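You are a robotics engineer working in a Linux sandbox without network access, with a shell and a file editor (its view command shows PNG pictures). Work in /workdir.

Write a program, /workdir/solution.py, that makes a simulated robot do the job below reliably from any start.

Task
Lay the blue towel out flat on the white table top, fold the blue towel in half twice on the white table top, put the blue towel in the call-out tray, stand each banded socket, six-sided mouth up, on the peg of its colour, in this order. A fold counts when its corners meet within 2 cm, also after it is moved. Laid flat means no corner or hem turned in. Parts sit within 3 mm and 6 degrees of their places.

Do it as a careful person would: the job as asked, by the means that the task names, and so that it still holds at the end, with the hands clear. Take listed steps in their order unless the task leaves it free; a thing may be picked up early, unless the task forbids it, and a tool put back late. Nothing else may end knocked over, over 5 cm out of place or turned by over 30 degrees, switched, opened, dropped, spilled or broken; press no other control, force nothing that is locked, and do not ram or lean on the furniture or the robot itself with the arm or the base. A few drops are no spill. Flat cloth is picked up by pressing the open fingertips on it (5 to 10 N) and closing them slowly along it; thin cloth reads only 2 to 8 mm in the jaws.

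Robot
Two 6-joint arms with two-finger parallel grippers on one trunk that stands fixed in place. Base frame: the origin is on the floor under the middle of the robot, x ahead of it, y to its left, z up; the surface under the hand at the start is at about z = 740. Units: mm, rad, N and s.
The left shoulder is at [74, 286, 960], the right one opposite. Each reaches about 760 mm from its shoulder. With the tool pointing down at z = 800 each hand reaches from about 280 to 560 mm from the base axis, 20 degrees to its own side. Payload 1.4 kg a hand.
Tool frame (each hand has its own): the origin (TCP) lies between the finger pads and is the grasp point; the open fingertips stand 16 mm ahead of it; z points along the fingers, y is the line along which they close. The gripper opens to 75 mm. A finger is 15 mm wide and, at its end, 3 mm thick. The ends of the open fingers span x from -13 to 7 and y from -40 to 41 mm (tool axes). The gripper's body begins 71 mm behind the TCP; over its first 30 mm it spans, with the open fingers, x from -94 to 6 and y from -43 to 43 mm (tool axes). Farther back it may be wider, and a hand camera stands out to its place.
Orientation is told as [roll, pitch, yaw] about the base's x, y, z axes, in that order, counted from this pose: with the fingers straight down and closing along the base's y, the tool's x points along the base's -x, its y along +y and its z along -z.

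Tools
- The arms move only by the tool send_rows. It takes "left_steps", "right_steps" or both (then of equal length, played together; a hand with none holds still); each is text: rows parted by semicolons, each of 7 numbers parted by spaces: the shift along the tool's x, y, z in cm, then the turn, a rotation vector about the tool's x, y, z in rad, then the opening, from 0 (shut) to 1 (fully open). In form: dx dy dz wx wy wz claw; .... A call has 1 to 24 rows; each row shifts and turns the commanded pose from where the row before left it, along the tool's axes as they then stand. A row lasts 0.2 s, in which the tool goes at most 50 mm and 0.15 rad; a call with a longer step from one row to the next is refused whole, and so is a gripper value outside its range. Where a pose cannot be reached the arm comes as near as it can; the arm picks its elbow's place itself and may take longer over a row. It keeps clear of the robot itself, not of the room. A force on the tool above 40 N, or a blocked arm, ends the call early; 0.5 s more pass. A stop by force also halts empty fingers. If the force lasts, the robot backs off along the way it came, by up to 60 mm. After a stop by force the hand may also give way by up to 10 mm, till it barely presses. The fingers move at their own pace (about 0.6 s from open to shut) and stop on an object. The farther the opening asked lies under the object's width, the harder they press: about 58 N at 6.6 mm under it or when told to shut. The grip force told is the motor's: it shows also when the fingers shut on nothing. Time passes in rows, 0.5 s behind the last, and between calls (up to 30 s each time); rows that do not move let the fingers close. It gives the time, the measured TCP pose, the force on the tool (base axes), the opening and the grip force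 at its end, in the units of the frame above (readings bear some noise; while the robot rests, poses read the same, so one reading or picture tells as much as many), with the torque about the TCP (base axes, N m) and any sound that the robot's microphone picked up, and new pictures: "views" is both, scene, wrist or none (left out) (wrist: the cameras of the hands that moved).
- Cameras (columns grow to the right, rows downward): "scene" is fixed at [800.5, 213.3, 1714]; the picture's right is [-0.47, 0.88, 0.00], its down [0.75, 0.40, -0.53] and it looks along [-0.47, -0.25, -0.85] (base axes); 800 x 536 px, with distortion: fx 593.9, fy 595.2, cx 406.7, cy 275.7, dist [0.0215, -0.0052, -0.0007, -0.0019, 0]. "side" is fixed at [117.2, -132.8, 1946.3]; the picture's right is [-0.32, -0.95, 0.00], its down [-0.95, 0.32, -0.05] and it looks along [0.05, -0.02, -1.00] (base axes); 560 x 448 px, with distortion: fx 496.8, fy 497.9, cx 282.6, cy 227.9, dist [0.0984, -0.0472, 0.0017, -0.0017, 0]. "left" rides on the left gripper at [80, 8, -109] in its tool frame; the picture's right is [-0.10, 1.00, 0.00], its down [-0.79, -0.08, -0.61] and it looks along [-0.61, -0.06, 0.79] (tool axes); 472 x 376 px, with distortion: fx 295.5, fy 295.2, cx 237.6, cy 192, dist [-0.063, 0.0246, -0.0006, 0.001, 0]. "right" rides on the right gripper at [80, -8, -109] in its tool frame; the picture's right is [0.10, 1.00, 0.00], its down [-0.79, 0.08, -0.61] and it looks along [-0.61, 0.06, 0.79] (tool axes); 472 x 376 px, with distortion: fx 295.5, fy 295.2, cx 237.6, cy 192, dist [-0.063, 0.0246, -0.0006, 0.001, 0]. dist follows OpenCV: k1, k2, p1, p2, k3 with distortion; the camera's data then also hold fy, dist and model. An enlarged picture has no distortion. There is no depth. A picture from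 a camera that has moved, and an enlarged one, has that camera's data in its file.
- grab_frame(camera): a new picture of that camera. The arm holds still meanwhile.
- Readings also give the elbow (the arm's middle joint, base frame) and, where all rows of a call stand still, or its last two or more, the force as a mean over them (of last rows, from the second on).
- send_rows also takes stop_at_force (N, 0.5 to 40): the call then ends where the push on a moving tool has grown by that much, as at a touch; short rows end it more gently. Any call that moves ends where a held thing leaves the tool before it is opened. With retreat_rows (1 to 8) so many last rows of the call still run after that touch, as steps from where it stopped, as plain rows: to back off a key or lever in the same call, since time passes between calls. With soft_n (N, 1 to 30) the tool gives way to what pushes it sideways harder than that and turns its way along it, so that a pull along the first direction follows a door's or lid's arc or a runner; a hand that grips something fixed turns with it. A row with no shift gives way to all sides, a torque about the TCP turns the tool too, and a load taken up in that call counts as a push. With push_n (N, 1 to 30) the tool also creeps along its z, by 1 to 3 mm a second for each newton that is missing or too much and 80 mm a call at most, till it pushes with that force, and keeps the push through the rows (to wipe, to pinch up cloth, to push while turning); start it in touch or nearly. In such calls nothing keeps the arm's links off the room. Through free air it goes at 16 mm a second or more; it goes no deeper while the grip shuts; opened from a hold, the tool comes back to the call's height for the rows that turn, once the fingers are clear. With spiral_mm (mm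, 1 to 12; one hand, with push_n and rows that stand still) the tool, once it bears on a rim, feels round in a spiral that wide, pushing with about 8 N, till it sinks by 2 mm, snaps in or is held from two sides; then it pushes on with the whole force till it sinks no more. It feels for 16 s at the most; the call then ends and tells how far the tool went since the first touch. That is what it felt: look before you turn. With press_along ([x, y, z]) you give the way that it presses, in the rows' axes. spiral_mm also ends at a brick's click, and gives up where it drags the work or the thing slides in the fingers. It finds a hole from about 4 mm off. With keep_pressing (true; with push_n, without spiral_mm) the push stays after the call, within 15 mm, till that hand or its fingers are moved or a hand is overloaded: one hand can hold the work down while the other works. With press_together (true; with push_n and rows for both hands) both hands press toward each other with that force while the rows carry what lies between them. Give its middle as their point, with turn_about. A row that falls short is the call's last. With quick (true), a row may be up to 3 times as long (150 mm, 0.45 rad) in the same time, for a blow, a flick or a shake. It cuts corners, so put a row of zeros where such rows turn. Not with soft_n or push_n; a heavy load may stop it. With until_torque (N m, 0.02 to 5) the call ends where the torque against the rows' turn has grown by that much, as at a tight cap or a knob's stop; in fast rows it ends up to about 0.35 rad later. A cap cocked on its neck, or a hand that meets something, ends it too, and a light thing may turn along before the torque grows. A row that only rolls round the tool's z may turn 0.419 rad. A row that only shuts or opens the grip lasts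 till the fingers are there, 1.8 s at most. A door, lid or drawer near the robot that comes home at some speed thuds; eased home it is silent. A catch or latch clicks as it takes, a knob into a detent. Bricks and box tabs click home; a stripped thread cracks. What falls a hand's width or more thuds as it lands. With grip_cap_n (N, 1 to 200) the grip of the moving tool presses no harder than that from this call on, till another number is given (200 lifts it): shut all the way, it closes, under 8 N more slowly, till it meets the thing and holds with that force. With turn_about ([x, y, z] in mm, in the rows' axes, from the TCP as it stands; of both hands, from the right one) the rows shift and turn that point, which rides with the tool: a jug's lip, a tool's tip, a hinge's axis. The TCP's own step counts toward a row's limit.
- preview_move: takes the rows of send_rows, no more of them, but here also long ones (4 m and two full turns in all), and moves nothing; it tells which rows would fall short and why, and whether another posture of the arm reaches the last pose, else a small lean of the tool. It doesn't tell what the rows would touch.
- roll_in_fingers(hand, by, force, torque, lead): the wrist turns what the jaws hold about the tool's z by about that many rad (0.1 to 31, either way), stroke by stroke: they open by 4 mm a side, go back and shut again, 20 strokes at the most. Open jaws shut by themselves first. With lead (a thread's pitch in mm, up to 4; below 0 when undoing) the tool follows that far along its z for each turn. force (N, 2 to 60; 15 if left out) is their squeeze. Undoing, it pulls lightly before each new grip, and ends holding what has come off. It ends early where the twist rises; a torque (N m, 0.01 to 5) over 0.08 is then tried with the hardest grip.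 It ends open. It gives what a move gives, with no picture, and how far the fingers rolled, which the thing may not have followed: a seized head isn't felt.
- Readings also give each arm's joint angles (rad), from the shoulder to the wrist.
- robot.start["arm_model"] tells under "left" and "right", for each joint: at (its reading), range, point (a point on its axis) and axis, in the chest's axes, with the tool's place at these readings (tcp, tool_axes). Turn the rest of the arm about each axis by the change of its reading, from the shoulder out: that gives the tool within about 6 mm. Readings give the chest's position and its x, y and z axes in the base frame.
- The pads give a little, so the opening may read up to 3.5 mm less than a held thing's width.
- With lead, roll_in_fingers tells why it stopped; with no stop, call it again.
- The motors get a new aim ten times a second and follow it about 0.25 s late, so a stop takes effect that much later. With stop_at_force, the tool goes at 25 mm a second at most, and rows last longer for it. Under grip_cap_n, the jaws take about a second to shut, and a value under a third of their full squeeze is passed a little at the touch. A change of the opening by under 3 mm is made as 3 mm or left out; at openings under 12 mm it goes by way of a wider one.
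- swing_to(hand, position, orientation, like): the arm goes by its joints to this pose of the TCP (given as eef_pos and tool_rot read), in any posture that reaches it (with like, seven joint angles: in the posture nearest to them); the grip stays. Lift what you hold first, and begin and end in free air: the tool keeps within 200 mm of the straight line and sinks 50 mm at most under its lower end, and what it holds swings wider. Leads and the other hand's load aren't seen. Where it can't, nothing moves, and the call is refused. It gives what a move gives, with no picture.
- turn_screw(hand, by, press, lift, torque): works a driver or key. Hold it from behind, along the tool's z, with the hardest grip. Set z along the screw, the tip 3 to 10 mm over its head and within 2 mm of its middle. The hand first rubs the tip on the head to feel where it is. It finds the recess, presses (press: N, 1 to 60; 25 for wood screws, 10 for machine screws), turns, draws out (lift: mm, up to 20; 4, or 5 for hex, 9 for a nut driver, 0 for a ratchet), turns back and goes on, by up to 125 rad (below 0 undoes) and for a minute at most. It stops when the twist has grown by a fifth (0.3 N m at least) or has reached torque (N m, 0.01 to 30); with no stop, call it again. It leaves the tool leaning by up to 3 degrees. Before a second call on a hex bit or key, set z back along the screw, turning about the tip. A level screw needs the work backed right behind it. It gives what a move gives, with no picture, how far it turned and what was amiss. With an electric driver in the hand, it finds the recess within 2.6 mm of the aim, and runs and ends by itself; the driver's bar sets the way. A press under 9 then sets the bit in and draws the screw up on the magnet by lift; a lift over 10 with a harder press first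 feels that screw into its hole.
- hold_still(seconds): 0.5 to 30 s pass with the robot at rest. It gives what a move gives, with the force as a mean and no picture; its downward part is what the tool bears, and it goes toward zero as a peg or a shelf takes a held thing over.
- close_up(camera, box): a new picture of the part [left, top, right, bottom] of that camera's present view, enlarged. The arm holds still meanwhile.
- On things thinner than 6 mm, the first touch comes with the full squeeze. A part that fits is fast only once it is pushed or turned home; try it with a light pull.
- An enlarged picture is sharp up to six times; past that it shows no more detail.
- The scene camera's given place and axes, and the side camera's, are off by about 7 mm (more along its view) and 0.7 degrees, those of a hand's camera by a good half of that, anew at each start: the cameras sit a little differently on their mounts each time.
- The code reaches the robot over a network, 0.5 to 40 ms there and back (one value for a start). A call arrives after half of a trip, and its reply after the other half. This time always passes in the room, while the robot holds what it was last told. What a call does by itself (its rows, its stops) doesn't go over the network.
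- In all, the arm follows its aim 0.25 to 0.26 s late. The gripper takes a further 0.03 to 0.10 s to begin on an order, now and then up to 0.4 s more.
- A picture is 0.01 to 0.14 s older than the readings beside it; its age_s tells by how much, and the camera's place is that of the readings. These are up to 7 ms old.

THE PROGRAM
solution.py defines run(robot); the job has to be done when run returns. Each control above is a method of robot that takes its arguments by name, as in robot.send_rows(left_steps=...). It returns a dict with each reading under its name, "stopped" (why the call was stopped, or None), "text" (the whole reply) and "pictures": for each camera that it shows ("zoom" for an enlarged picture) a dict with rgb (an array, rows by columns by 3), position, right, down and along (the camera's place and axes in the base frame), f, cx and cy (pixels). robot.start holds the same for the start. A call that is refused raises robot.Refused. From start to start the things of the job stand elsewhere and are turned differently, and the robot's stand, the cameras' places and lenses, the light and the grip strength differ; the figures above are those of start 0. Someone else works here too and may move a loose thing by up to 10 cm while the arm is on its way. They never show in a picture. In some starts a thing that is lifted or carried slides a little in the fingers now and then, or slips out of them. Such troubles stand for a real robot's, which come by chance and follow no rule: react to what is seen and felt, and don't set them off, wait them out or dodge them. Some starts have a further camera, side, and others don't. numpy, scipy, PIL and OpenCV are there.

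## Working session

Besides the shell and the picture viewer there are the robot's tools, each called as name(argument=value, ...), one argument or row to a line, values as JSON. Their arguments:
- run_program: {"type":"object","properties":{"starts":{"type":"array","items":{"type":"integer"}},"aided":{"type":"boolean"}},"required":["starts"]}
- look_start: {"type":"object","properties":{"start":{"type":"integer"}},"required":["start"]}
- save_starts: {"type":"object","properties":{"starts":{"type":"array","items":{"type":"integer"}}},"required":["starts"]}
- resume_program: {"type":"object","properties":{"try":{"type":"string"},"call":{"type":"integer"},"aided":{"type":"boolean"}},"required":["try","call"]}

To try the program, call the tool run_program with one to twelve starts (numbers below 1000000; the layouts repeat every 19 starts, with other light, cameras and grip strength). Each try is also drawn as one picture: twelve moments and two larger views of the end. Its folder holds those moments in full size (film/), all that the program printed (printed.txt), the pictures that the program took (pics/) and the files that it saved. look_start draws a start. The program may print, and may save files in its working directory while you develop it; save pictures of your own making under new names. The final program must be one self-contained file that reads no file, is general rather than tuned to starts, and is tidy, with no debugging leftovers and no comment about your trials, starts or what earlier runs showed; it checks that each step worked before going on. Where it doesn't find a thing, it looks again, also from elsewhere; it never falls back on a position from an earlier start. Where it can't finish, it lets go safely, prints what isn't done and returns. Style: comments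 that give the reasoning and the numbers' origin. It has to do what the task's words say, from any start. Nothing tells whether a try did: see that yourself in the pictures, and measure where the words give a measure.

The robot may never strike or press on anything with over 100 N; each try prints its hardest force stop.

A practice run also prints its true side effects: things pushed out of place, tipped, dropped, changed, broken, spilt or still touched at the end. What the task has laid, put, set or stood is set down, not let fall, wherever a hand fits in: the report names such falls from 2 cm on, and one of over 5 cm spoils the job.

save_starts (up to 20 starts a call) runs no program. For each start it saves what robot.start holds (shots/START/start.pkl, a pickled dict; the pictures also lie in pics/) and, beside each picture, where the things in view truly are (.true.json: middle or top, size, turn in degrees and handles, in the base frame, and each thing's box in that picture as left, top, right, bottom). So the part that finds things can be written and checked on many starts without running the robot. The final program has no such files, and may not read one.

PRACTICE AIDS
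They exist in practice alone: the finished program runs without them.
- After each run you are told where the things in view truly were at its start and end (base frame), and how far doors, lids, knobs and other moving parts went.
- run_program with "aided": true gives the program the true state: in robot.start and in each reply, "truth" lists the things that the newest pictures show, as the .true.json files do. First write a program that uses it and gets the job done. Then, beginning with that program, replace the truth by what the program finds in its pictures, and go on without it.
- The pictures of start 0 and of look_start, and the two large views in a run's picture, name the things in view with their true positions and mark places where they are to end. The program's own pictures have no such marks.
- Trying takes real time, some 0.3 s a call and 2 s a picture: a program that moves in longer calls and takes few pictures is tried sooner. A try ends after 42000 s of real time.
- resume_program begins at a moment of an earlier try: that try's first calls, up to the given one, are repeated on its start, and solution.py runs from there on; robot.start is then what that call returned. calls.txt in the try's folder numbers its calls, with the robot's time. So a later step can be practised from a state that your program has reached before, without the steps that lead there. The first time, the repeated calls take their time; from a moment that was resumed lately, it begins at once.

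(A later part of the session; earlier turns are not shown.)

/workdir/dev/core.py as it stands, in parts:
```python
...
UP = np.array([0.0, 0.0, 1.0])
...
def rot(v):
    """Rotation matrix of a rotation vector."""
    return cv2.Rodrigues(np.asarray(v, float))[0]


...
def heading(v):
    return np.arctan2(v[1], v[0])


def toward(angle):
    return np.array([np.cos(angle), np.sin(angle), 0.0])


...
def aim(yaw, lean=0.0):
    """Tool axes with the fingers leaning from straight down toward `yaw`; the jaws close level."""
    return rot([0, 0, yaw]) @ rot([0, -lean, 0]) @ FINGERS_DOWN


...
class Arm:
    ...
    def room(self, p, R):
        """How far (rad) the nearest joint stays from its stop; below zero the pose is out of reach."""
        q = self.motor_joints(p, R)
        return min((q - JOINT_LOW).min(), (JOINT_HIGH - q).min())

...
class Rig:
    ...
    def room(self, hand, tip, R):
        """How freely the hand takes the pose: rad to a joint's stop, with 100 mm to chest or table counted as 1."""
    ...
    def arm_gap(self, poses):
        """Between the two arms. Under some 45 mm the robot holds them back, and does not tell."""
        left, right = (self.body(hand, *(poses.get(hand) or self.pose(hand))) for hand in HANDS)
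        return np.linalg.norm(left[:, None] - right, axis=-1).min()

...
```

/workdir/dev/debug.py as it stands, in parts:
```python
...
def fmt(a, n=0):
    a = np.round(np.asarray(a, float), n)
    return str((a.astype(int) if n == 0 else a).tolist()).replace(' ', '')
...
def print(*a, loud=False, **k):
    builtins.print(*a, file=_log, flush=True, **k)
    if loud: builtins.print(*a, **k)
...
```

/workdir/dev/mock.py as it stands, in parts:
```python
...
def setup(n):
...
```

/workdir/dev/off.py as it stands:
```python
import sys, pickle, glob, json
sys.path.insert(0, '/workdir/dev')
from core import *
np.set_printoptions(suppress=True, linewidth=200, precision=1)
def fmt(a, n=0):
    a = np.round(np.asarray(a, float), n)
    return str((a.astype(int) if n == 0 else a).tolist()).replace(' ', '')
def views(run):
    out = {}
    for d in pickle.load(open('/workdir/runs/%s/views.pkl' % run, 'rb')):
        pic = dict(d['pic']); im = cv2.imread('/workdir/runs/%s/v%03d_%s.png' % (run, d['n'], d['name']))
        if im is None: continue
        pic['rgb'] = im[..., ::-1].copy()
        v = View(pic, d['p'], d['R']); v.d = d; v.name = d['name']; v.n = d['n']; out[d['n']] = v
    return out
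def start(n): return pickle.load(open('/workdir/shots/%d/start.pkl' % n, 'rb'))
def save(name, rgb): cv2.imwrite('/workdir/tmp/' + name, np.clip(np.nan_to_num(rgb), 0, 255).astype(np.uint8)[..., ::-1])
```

resume_program(
  try="078_start10",
  call=230,
  aided=true,
)

```text
start 10: the program ran to its end; ended at 475 s after 32 calls; force stops 1, the hardest at 66 N; side effects: none; picture: runs/087_start10/film.png
truly, at the start (base frame, mm): blue towel middle [350.0, -297.0, 763.0], its own corners [[487.0, -258.0, 741.0], [370.0, -281.0, 741.0], [206.0, -329.0, 741.0], [296.0, -232.0, 741.0]], 19% lying open; white table top top [304.0, -474.0, 740.0], turned 45.0 degrees; call-out tray top [678.0, -70.0, 744.0], turned -135.0 degrees; red banded socket middle [410.0, -4.0, 755.0], turned -98.0 degrees; blue banded socket middle [365.0, -23.0, 755.0], turned -93.0 degrees; green banded socket middle [517.0, 54.0, 755.0], turned -172.0 degrees; yellow banded socket middle [438.0, 93.0, 755.0], turned 110.0 degrees; purple banded socket middle [545.0, 158.0, 755.0], turned 43.0 degrees; orange banded socket middle [607.0, 224.0, 755.0], turned -133.0 degrees; white banded socket middle [325.0, -64.0, 755.0], turned -97.0 degrees; black banded socket middle [715.0, 189.0, 755.0], turned -86.0 degrees; pink banded socket middle [628.0, 180.0, 755.0], turned -93.0 degrees
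truly, at the end (base frame, mm): blue towel middle [333.0, -545.0, 747.0], its own corners [[374.0, -651.0, 742.0], [390.0, -622.0, 741.0], [384.0, -646.0, 741.0], [388.0, -634.0, 742.0]], 28% lying open; white table top top [304.0, -474.0, 740.0], turned 45.0 degrees; call-out tray top [678.0, -70.0, 744.0], turned -135.0 degrees; red banded socket middle [410.0, -4.0, 755.0], turned -98.0 degrees; blue banded socket middle [365.0, -23.0, 755.0], turned -93.0 degrees; green banded socket middle [517.0, 54.0, 755.0], turned -172.0 degrees; yellow banded socket middle [438.0, 93.0, 755.0], turned 110.0 degrees; purple banded socket middle [545.0, 158.0, 755.0], turned 43.0 degrees; orange banded socket middle [607.0, 224.0, 755.0], turned -133.0 degrees; white banded socket middle [325.0, -64.0, 755.0], turned -97.0 degrees; black banded socket middle [715.0, 189.0, 755.0], turned -86.0 degrees; pink banded socket middle [628.0, 180.0, 755.0], turned -93.0 degrees; folded orange t-shirt middle [-190.0, -785.0, 769.0], turned -134.0 degrees; folded orange t-shirt middle [-174.0, -793.0, 749.0], turned -136.0 degrees
EXP {'run': '078_start10', 'call': 230, 'o': 55, 'deep': 40, 't': 5, 'lands': [(110, 130, 1.4), (80, 115), (50, 100, 1.45)]}
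box [[-432,-150,2],[-2,-149,2],[0,0,2],[-438,1,2]]
SNAP scooped 243 max 444 [[-441,-17,7],[-436,-17,1],[3,-5,1],[-10,-1,3]] hand [-405,-139,26] o2.1
SNAP apex 245 max 343 [[-305,-57,121],[-326,-71,77],[2,-5,1],[-10,-1,4]] hand [-227,-74,169] o2.1
SNAP over0 247 max 53 [[12,28,20],[-20,40,18],[3,-5,1],[-10,-1,4]] hand [-42,5,130] o2.1
SNAP down0 249 max 40 [[20,11,1],[-19,19,3],[3,-7,1],[-9,-3,3]] hand [-37,-107,15] o2.4
SNAP over1 251 max 38 [[3,-19,4],[-20,11,3],[3,-7,1],[-9,-3,3]] hand [-47,-29,112] o2.4
SNAP down1 253 max 49 [[8,-16,1],[-11,28,8],[4,-7,1],[-9,-4,3]] hand [-40,-106,13] o2.4
SNAP over2 255 max 31 [[1,-27,3],[-20,-4,4],[3,-7,1],[-9,-3,2]] hand [-42,-59,100] o2.1
SNAP down2 257 max 33 [[6,-20,1],[-21,-2,1],[3,-7,1],[-9,-4,3]] hand [-40,-104,14] o2.1
SNAP end 262 max 33 [[7,-17,2],[-21,0,1],[3,-7,1],[-9,-3,2]] hand [-94,-334,207] o74.4
```

```bash
cd /workdir/dev; W=200 python3 crop.py 9 086 087
```

```text
(no output)
```

View /workdir/tmp/a.png

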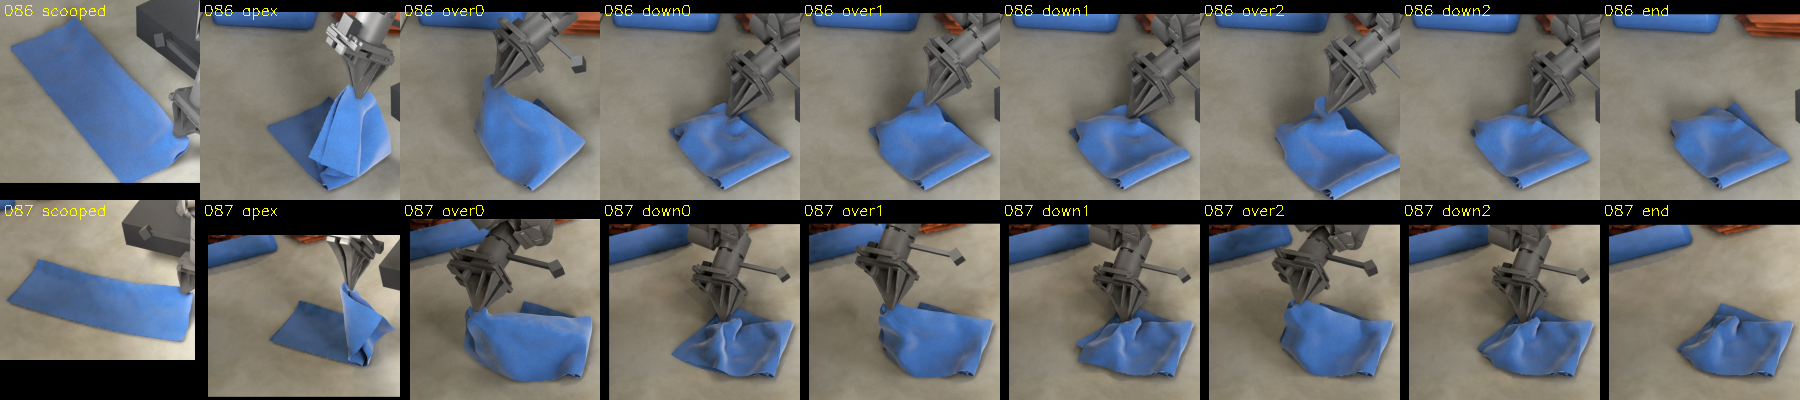

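```bash
cd /workdir
grep -B3 -A3 -i 'force' runs/087_start10/log.txt | cut -c1-190 | head -12
cd dev; cat > t51.py <<'EOF'
from mock import *
def bar(hd, lean, roll): return aim(hd, lean) @ rot([0, 0, roll])
for n, Ly in ((0, -200), (7, -220), (5, -280), (2, 0)):
  robot, rig, shop = setup(n); shop.sockets = {}
  for axis in (-90, -75, -60):
    back = toward(np.radians(axis)); out = np.cross(UP, back); row = []
    for Lx in (250, 290, 330):
        L = np.array([Lx, Ly, 740.]); R = L + 22 * back + 24 * out + 14 * UP; P = L + 25 * back + 127 * out + 10 * UP
        best = (-1,)
        rs = [(lr, bar(heading(out), lr, -1.57)) for lr in np.arange(0, 1.15, .1)]; rs = [r for r in rs if rig.room('right', R, r[1]) > .04]
        for mis in (0, -15, -30, -45, -60):
            for ll in (0.6, 0.8, 1.0):
                A = bar(heading(back) + np.radians(mis), ll, 1.57)
                if rig.room('left', P, A) < .04: continue
                for lr, B in rs[-1:]:
                    best = max(best, (round(rig.arm_gap({'left': (P, A), 'right': (R, B)})), mis, ll, round(lr, 1)))
        row.append('%d:%s' % (Lx, fmt(best, 1)))
    print(n, axis, ' '.join(row))
print(fmt(bar(-1.57, .9, 1.57)[:, 0], 2))
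EOF
python3 t51.py
```

```text
  #238 t441 r3 r [249,-244,755] F[0,-1,2] o54.9 g0 
  #239 t442 r1 r [249,-244,750] F[-1,0,2] o54.9 g0 
  #240 t444 r8 r [250,-244,744] F[2,2,4] o54.9 g0 
  #241 t446 r12 r [254,-246,743] F[-1,0,6] o5.7 g1 stopped in row 9 (right hand): the force on the tool passed its limit at 66 N (the readings are from after the
  #242 t447 r2 r [247,-249,766] F[-1,1,-2] o2.1 g57 
SNAP scooped 243 max 444 [[-441,-17,7],[-436,-17,1],[3,-5,1],[-10,-1,3]] hand [-405,-139,26] o2.1
lean 0.60
0 -90 250:[25.0,0.0,1.0,0.5] 290:[47.0,0.0,1.0,0.8] 330:[-1.0]
0 -75 250:[21.0,0.0,0.6,0.4] 290:[40.0,0.0,0.6,0.7] 330:[49.0,0.0,0.6,0.8]
0 -60 250:[16.0,0.0,0.6,0.3] 290:[40.0,-15.0,0.8,0.6] 330:[57.0,-15.0,0.8,0.8]
7 -90 250:[25.0,0.0,1.0,0.5] 290:[39.0,0.0,1.0,0.7] 330:[-1.0]
7 -75 250:[29.0,-15.0,1.0,0.4] 290:[48.0,-15.0,1.0,0.6] 330:[49.0,0.0,0.6,0.8]
7 -60 250:[38.0,-30.0,1.0,0.3] 290:[48.0,-15.0,1.0,0.6] 330:[57.0,-15.0,0.8,0.8]
5 -90 250:[20.0,0.0,1.0,0.4] 290:[31.0,0.0,1.0,0.6] 330:[47.0,0.0,1.0,0.8]
5 -75 250:[29.0,-15.0,1.0,0.4] 290:[39.0,-15.0,1.0,0.5] 330:[39.0,0.0,1.0,0.7]
5 -60 250:[38.0,-30.0,1.0,0.3] 290:[39.0,-15.0,1.0,0.5] 330:[23.0,-15.0,0.8,0.4]
2 -90 250:[-1.0] 290:[-1.0] 330:[-1.0]
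2 -75 250:[-1.0] 290:[-1.0] 330:[-1.0]
2 -60 250:[18.0,0.0,1.0,0.3] 290:[33.0,0.0,0.6,0.6] 330:[49.0,0.0,0.6,0.8]
[1.0,0.0,-0.0]
```

```bash
cd /workdir && wc -l src/*.py && cat src/10_geometry.py src/30_rig.py
```

```text
   152 src/10_geometry.py
    80 src/20_view.py
   266 src/30_rig.py
   268 src/40_rail.py
    78 src/45_table.py
   179 src/50_outline.py
   218 src/60_towel.py
   268 src/62_lay.py
   322 src/64_fold.py
   203 src/70_sight.py
   304 src/72_sockets.py
   226 src/74_handle.py
   103 src/80_job.py
  2667 total
from itertools import product

import cv2
import numpy as np
from scipy import ndimage
from scipy.optimize import least_squares, linear_sum_assignment
from scipy.spatial.transform import Rotation

HANDS = ('left', 'right')
UP = np.array([0.0, 0.0, 1.0])
TABLE_Z = 740.0  # given in the task


# ----------------------------------------------------------------------------------------------
# Geometry and the arms' kinematics
# ----------------------------------------------------------------------------------------------

def rot(v):
    """Rotation matrix of a rotation vector."""
    return cv2.Rodrigues(np.asarray(v, float))[0]


def rotvec(R):
    return Rotation.from_matrix(R).as_rotvec()


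def unit(v):
    v = np.asarray(v, float)
    return v / max(np.linalg.norm(v), 1e-9)


def dist(a, b):
    """Distance on the table, heights left aside."""
    return np.hypot(*np.moveaxis(np.asarray(a, float)[..., :2] - np.asarray(b, float)[..., :2], -1, 0))


def at_height(p, z):
    p = np.asarray(p, float)
    return np.concatenate([p[..., :2], np.broadcast_to(np.asarray(z, float)[..., None], p.shape[:-1] + (1,))], -1)


def heading(v):
    return np.arctan2(v[1], v[0])


def toward(angle):
    return np.array([np.cos(angle), np.sin(angle), 0.0])


def wrap(angle):
    return (angle + np.pi) % (2 * np.pi) - np.pi


FINGERS_DOWN = np.diag([-1.0, 1.0, -1.0])


def aim(yaw, lean=0.0):
    """Tool axes with the fingers leaning from straight down toward `yaw`; the jaws close level."""
    return rot([0, 0, yaw]) @ rot([0, -lean, 0]) @ FINGERS_DOWN


def trailing(R, forward, angle):
    """Tool axes tilted so that the fingers point back against the way that the hand goes."""
    return rot(np.cross(UP, forward) * angle) @ R


# Link lengths and joint ranges as robot.start["arm_model"] gives them. The joints are taken as
# base turn, shoulder, elbow, wrist pitch, wrist yaw and roll.
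SHOULDER = {'left': np.array([60.0, 300.0, 960.0]), 'right': np.array([60.0, -300.0, 960.0])}
SHOULDER_OUT, UPPER_ARM, FOREARM, FOREARM_BEND, WRIST = 20.0, 264.0, 252.24, 0.2402, 74.0
WRIST_TO_TCP = np.array([43.6, 0.0, 166.5])
# The elbow is kept 0.25 rad from straight, which costs 4 mm of reach: a stretched arm cannot tell forces.
JOINT_LOW = np.array([-2.58, -1.535, FOREARM_BEND + 0.25, -1.535, -1.535, -2.059])
JOINT_HIGH = np.array([2.58, 2.059, 3.054, 1.535, 1.535, 2.059])


def chain(hand, q):
    """Places of shoulder, elbow, wrist pitch, wrist yaw and TCP, and the tool's axes."""
    R = rot([0, 0, q[0]])
    points = [SHOULDER[hand] + R[:, 0] * SHOULDER_OUT]
    for length, pitch in ((UPPER_ARM, q[1]), (FOREARM, q[1] + q[2] - FOREARM_BEND), (WRIST, q[1] + q[2] + q[3])):
        points.append(points[-1] + length * (np.sin(pitch) * R[:, 0] + np.cos(pitch) * UP))
    R = R @ rot([0, q[1] + q[2] + q[3], 0]) @ rot([-q[4], 0, 0]) @ rot([0, 0, q[5]])
    return np.array(points + [points[-1] + R @ WRIST_TO_TCP]), R


def joints_for(hand, p, R):
    """Closed-form inverse of chain(), elbow up. Out of reach, the elbow comes out past its stop."""
    w = p - R @ WRIST_TO_TCP - SHOULDER[hand]
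    turn = heading(w)
    out, side, z = toward(turn), toward(turn + np.pi / 2), R[:, 2]
    pitch = np.arctan2(z @ out, z[2]) % (2 * np.pi)
    r, h = w @ out - SHOULDER_OUT - WRIST * np.sin(pitch), w[2] - WRIST * np.cos(pitch)
    c = (r * r + h * h - UPPER_ARM ** 2 - FOREARM ** 2) / (2 * UPPER_ARM * FOREARM)
    bend = np.arccos(max(c, -1.0)) if c <= 1 else 1 - c
    shoulder = np.arctan2(r, h) - np.arctan2(FOREARM * np.sin(bend), UPPER_ARM + FOREARM * np.cos(bend))
    x0 = out * np.cos(pitch) - UP * np.sin(pitch)
    return np.array([turn, shoulder, bend + FOREARM_BEND, pitch - shoulder - bend - FOREARM_BEND,
                     np.arcsin(np.clip(z @ side, -1, 1)), np.arctan2(R[:, 0] @ np.cross(z, x0), R[:, 0] @ x0)])


class Arm:
    """Converts between what the motors read and where the hand truly is.

    The task says that the two differ by millimetres and 2 to 6 degrees. That is modelled by a zero
    error of each joint, sag of the three pitch joints in step with the hand's lever about them,
    a shift of the whole arm and an error of the camera's mount. `error` holds these 18 numbers.
    """
    SPREAD = np.r_[0.02, 0.02, 0.02, 0.05, 0.05, 0.05,  # joint zeros, rad
                   0.02, 0.02, 0.02,                    # sag, rad per metre of lever
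                   2.0, 2.0, 2.0,                       # shift, mm
                   3.0, 3.0, 4.0, 0.006, 0.006, 0.006]  # mount: "a good half" of 7 mm and 0.7 degrees
    USUAL = np.r_[np.zeros(6), 0.02, 0.02, 0.02, np.zeros(9)]

    def __init__(self, hand, start):
        self.hand = hand
        self.error = self.USUAL.copy()
        p, R = self.read(start)
        view = View(start['pictures'][hand])
        self.mount = R.T @ (view.p - p), R.T @ view.R

    def read(self, reply):
        return (np.array(reply[self.hand + '_eef_pos'], float),
                Rotation.from_euler('xyz', reply[self.hand + '_tool_rot']).as_matrix() @ FINGERS_DOWN)

    def joint_error(self, q, error):
        points, _ = chain(self.hand, q)
        levers = (points[4] - points[:3]) @ toward(q[0]) / 1000
        return error[:6] + np.r_[0, error[6:9] * levers, 0, 0]

    def true_pose(self, q, error=None):
        error = self.error if error is None else error
        points, R = chain(self.hand, q + self.joint_error(q, error))
        return points[4] + error[9:12], R

    def motor_joints(self, p, R):
        q = joints_for(self.hand, p - self.error[9:12], R)
        return q - self.joint_error(q - self.error[:6], self.error)

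    def room(self, p, R):
        """How far (rad) the nearest joint stays from its stop; below zero the pose is out of reach."""
        q = self.motor_joints(p, R)
        return min((q - JOINT_LOW).min(), (JOINT_HIGH - q).min())

    def camera_in_tool(self, error=None):
        error = self.error if error is None else error
        return self.mount[0] + error[12:15], rot(error[15:18]) @ self.mount[1]

    def camera_pose(self, q, error=None):
        p, R = self.true_pose(q, error)
        place, axes = self.camera_in_tool(error)
        return p + R @ place, R @ axes


# ----------------------------------------------------------------------------------------------
# Moving and looking, in the true frame
# ----------------------------------------------------------------------------------------------

class GiveUp(Exception):
    """The job cannot be carried on; the text says why."""


FULL_OPENING = 75.0
FINGER_END = np.array([-3.0, 0.0, 16.0])  # middle of the fingers' ends in the tool frame (task)
FINGER_APEX = np.array([[6.0, -39.3, 16.0], [6.0, 39.3, 16.0]])  # the open fingers' corners nearest the camera
ROWS_PER_CALL = 24
ROW_TURN = 0.12  # rad a row, under the 0.15 allowed
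CHEST = np.array([[-130.0, -430.0, 800.0], [165.0, 430.0, 860.0]])  # the plate that bears the arms, from pictures
# Points on the gripper's body (task), on the wrist behind it and on the camera's case, in the tool frame.
HAND_HULL = np.array([(x, y, z) for xs, ys, zs in (((-94, -44, 6), (-43, 0, 43), (-71, -101)), ((-85, 0), (-40, 40), (-140, -200)),
                                                   ((66, 97), (-24, 24), (-97, -125))) for x in xs for y in ys for z in zs], float)
OPEN_FINGERS = np.array([(-3, way * y, z) for way in (-1, 1) for y, z in ((41, 16), (46, -10), (50, -35))], float)
JAW_SLIDES = np.array([(x, y, z) for x in (-60, 0) for y in (-70, 70) for z in (-60, -100)], float)  # with the jaws open


def chest_gap(points):
    return np.linalg.norm(np.maximum(np.maximum(CHEST[0] - points, points - CHEST[1]), 0), axis=-1)


def yaw_of(R):
    return heading(np.cross(R[:, 1], UP))


def hull(tip, R, points=HAND_HULL):
    return tip + (points - FINGER_END) @ R.T


def pose_between(a, b, share):
    return a[0] + share * (b[0] - a[0]), a[1] @ rot(share * rotvec(a[1].T @ b[1]))


def row_share(a, b):
    """How much of a row's 50 mm and 0.15 rad a step takes."""
    return max(np.linalg.norm(b[0] - a[0]) / 49, np.linalg.norm(rotvec(a[1].T @ b[1])) / 0.147)


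class Rig:
    """The robot with calibrated poses. A hand's pose is (place of the fingers' end, tool axes)."""

    def __init__(self, robot):
        self.robot = robot
        self.reply = robot.start
        self.arms = {hand: Arm(hand, robot.start) for hand in HANDS}
        self.fixed = {name: View(picture) for name, picture in robot.start['pictures'].items() if name not in HANDS}
        self.lenses = {name: View(picture) for name, picture in robot.start['pictures'].items()}
        self.jaws = {hand: FULL_OPENING for hand in HANDS}
        self.ground = lambda points: TABLE_Z  # height of what stands under the points, once that is known
        self.at_rest = True

    def call(self, control, **arguments):
        reply = getattr(self.robot, control)(**arguments)
        if 'left_eef_pos' in reply:
            self.reply = reply
        return reply

    def joints(self, hand):
        return joints_for(hand, *self.arms[hand].read(self.reply))

    def pose(self, hand):
        p, R = self.arms[hand].true_pose(self.joints(hand))
        return p + R @ FINGER_END, R

    def tip(self, hand):
        return self.pose(hand)[0]

    def axes(self, hand):
        return self.pose(hand)[1]

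    def opening(self, hand):
        return self.reply[hand + '_opening']

    def joints_at(self, hand, tip, R):
        return self.arms[hand].motor_joints(tip - R @ FINGER_END, R)

    def room(self, hand, tip, R):
        """How freely the hand takes the pose: rad to a joint's stop, with 100 mm to chest or table counted as 1."""
        points = hull(tip, R)
        mast = dist(tip - 257 * R[:, 2], [0, 0]) - 130  # the wrist must stay off the post between the shoulders
        shoulder = min(dist(part[part[:, 2] < 1050], SHOULDER[hand]).min(initial=200) - least  # and the hand off its arm's foot
                       for part, least in ((points, 70), (hull(tip, R, JAW_SLIDES), 97)))
        gap = min(chest_gap(np.vstack([points, hull(tip, R, OPEN_FINGERS)])).min(), (points[:, 2] - self.ground(points)).min(), mast, shoulder)
        return min(self.arms[hand].room(tip - R @ FINGER_END, R), gap / 100)

    def body(self, hand, tip, R):
        """Points all along the arm and round the hand."""
        points, _ = chain(hand, self.joints_at(hand, tip, R))
        return np.vstack([np.linspace(a, b, 5) for a, b in zip(points, points[1:])] + [hull(tip, R)])

    def arm_gap(self, poses):
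        """Between the two arms. Under some 45 mm the robot holds them back, and does not tell."""
        left, right = (self.body(hand, *(poses.get(hand) or self.pose(hand))) for hand in HANDS)
        return np.linalg.norm(left[:, None] - right, axis=-1).min()

    def leg(self, hand, begin, end, count):
        """Motor joints along a straight line, or along an even joint move if the line leaves the reach."""
        parts = np.arange(1, count + 1) / count
        line = np.array([self.joints_at(hand, *pose_between(begin, end, share)) for share in parts])
        first = self.joints_at(hand, *begin)
        jumps = np.abs(np.diff(np.vstack([first, line]), axis=0)).max()
        if (line > JOINT_LOW).all() and (line < JOINT_HIGH).all() and jumps < 0.5:
            return line
        return first + parts[:, None] * (np.clip(line[-1], JOINT_LOW + 0.02, JOINT_HIGH - 0.02) - first)

    def move(self, paths, speed=200.0, rest=0, **options):
        """Leads the hands through their poses together, at `speed` mm a second at most.

        Each move starts from the measured pose, so what the soft joints fell short of before is
        made good. Returns the last reply; its "stopped" tells if the move ended early.
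        """
        paths = {hand: [self.pose(hand)] + [self.within_reach(hand, *pose, margin=0.0) for pose in path] for hand, path in paths.items()}
        poses = {hand: [self.arms[hand].read(self.reply)] for hand in paths}
        for k in range(1, max(map(len, paths.values()))):
            ends = {hand: (path[min(k - 1, len(path) - 1)], path[min(k, len(path) - 1)]) for hand, path in paths.items()}
            count, over = 1, max(max(np.linalg.norm(b[0] - a[0]) / (0.2 * speed),
                                     np.linalg.norm(rotvec(a[1].T @ b[1])) / ROW_TURN) for a, b in ends.values())
            for _ in range(4):  # where the joints lead, the hand goes farther than the straight line
                count = int(np.clip(np.ceil(count * over), 1, 100))
                legs = {hand: [(points[4], R) for points, R in (chain(hand, q) for q in self.leg(hand, *ends[hand], count))]
                        for hand in paths}
                over = max(row_share(a, b) for hand in paths for a, b in zip(poses[hand][-1:] + legs[hand], legs[hand]))
                if over <= 1:
                    break
            for step in range(count):
                parts = int(np.ceil(max(row_share(poses[hand][-1], legs[hand][step]) for hand in paths) + 1e-6))
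                for hand in paths:
                    poses[hand] += [pose_between(poses[hand][-1], legs[hand][step], (part + 1) / parts) for part in range(parts)]
        rows = {hand: [np.r_[a[1].T @ (b[0] - a[0]) / 10, rotvec(a[1].T @ b[1]), self.jaws[hand] / FULL_OPENING]
                       for a, b in zip(chain_, chain_[1:] + chain_[-1:] * rest)] for hand, chain_ in poses.items()}
        return self.send(rows, **options)

    def send(self, rows, **options):
        count, self.at_rest = len(next(iter(rows.values()))), False
        for first in range(0, count, ROWS_PER_CALL):
            steps = {hand + '_steps': ';'.join(' '.join('%.5f' % v for v in (*row[:6], np.clip(row[6], 0, 1)))
                                                for row in part[first:first + ROWS_PER_CALL])
                     for hand, part in rows.items()}
            reply = self.call('send_rows', **steps, **options)
            if reply['stopped']:
                break
        return reply

    def go(self, hand, tip, R=None, **options):
        return self.move({hand: [(np.asarray(tip, float), self.axes(hand) if R is None else R)]}, **options)

    def shift(self, hands, by, **options):
        hands = [hands] if isinstance(hands, str) else hands
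        return self.move({hand: [(self.tip(hand) + by, self.axes(hand))] for hand in hands}, **options)

    def set_jaws(self, hands, openings, **options):
        """One row for each opening (mm) while the hands stand still."""
        hands = [hands] if isinstance(hands, str) else hands
        self.jaws.update({hand: openings[-1] for hand in hands})
        return self.send({hand: [np.r_[np.zeros(6), o / FULL_OPENING] for o in openings] for hand in hands}, **options)

    def camera_pose(self, name):
        if name in HANDS:
            return self.arms[name].camera_pose(self.joints(name))
        return self.fixed[name].p, self.fixed[name].R

    def steady(self, name):
        """A picture is older than the readings, so a hand's camera must be at rest for its pose to be known."""
        if name in HANDS and not self.at_rest:
            self.call('hold_still', seconds=0.5)
            self.at_rest = True

    def look(self, name):
        self.steady(name)
        picture = self.call('grab_frame', camera=name)['pictures'][name]
        return View(picture, *self.camera_pose(name))

    def outlook(self, name):
        """The camera's present pose and lens, without taking a picture."""
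        return View(self.lenses[name].picture, *self.camera_pose(name))

    def look_at(self, name, points):
        """An enlarged picture that just holds the points, as far as the camera covers them."""
        self.steady(name)
        whole = self.outlook(name)
        uv = np.clip(whole.pixels(points).reshape(-1, 2), 0, whole.size)
        share = np.clip((np.ptp(uv, axis=0) / whole.size).max(), 1 / 6, 1)  # sharp up to six times (task)
        half = share * whole.size / 2
        middle = np.clip((uv.min(0) + uv.max(0)) / 2, half, whole.size - half)
        box = [int(v) for v in np.r_[middle - half, middle + half]]
        picture = self.call('close_up', camera=name, box=box)['pictures']['zoom']
        return View(picture, *self.camera_pose(name))

    def parked(self, hand):
        """Swung out to its own side, a hand hides nothing of the table from the fixed cameras."""
        yaw = 1.6 if hand == 'left' else -1.6
        return at_height(SHOULDER[hand] + 260 * toward(yaw), 950), aim(yaw)

    def park(self, hands=HANDS):
        """Parks the hands together, and one by one if they stop each other."""
        for group in [hands] + [[hand] for hand in hands] * 2:
            away = [hand for hand in group if np.linalg.norm(self.tip(hand) - self.parked(hand)[0]) > 30]
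            if away:
                self.jaws.update({hand: FULL_OPENING for hand in away})
                self.move({hand: self.way_to(hand, *self.parked(hand)) for hand in away}, speed=240)

    def way_to(self, hand, tip, R, over=TABLE_Z + 130):
        """Poses that rise, travel and sink. The default height clears even the crumpled towel.

        The travel keeps on an arc round the shoulder, as a straight line could cut the chest.
        """
        now, R0 = self.pose(hand)
        way = []
        if now[2] < over - 15:
            way.append(self.within_reach(hand, at_height(now, over), R0))
        a, b = now - SHOULDER[hand], tip - SHOULDER[hand]
        if abs(wrap(heading(b) - heading(a))) > 0.9:
            q = (self.joints_at(hand, *(way[-1] if way else (now, R0)))
                 + self.joints_at(hand, *self.within_reach(hand, at_height(tip, max(over, tip[2])), R))) / 2
            p, middle = self.arms[hand].true_pose(q)
            p = p + middle @ FINGER_END
            way.append(self.within_reach(hand, at_height(p, max(p[2], over)), middle))
        if tip[2] < over - 15:
            way.append(self.within_reach(hand, at_height(tip, over), R))
        return way + [(tip, R)]

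    def within_reach(self, hand, tip, R, margin=0.08):
        """The pose itself, or one with the fingers leaning outward, then raised, then drawn in, as little as needed."""
        outward = unit(at_height(tip - SHOULDER[hand], 0))
        for short in (0, 25, 50, 100):
            for rise in range(0, 100, 12):
                for lean in np.arange(0, 1.5, 0.05):
                    pose = tip + rise * UP - short * outward, rot(np.cross(outward, UP) * lean) @ R
                    if self.room(hand, *pose) > margin:
                        return pose
        return tip, R

    def reached(self, hand, tip):
        return np.linalg.norm(self.tip(hand) - tip) < 15  # the soft joints rest up to a centimetre off (task)

    def clear_of_fingers(self, hand, view, points):
        """Which points the hand's camera sees past its open fingers."""
        place, axes = self.arms[hand].camera_in_tool()
        sight = (points - view.p) @ view.R @ axes.T
        # Where the sight lines pass the fingers' face that is turned to the camera.
        _, y, z = np.moveaxis(place + sight * ((FINGER_APEX[0, 0] - place[0]) / np.minimum(sight[..., :1], -1e-3)), -1, 0)
        return view.shows(points) & ((z > 24) | ((np.abs(y) < 32) & (z > -30)))

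    def carry_poses(self, hand, points, yaw):
        """Poses through the points with one yaw, as near to the wanted one as the arm allows."""
        best = (np.inf, None)
        for turn in sorted(np.arange(-3.0, 3.1, 0.2), key=abs):
            poses = [self.within_reach(hand, point, aim(yaw + turn)) for point in points]
            miss = max(np.linalg.norm(pose[0] - point) + 1000 * (self.room(hand, *pose) < 0.05) for pose, point in zip(poses, points))
            best = min(best, (miss + 25 * abs(turn), poses), key=lambda choice: choice[0])
            if best[0] <= 25 * abs(turn) + 5:
                break
        return best[1]

    def least_lean(self, hand, points, yaw):
        """The least lean with which level jaws reach all the points, or None."""
        for lean in list(np.arange(0, 0.85, 0.05)) + [-0.1, -0.2, -0.3]:
            if all(self.room(hand, point, aim(yaw, lean)) > 0.06 for point in points):
                return lean
        return None
```

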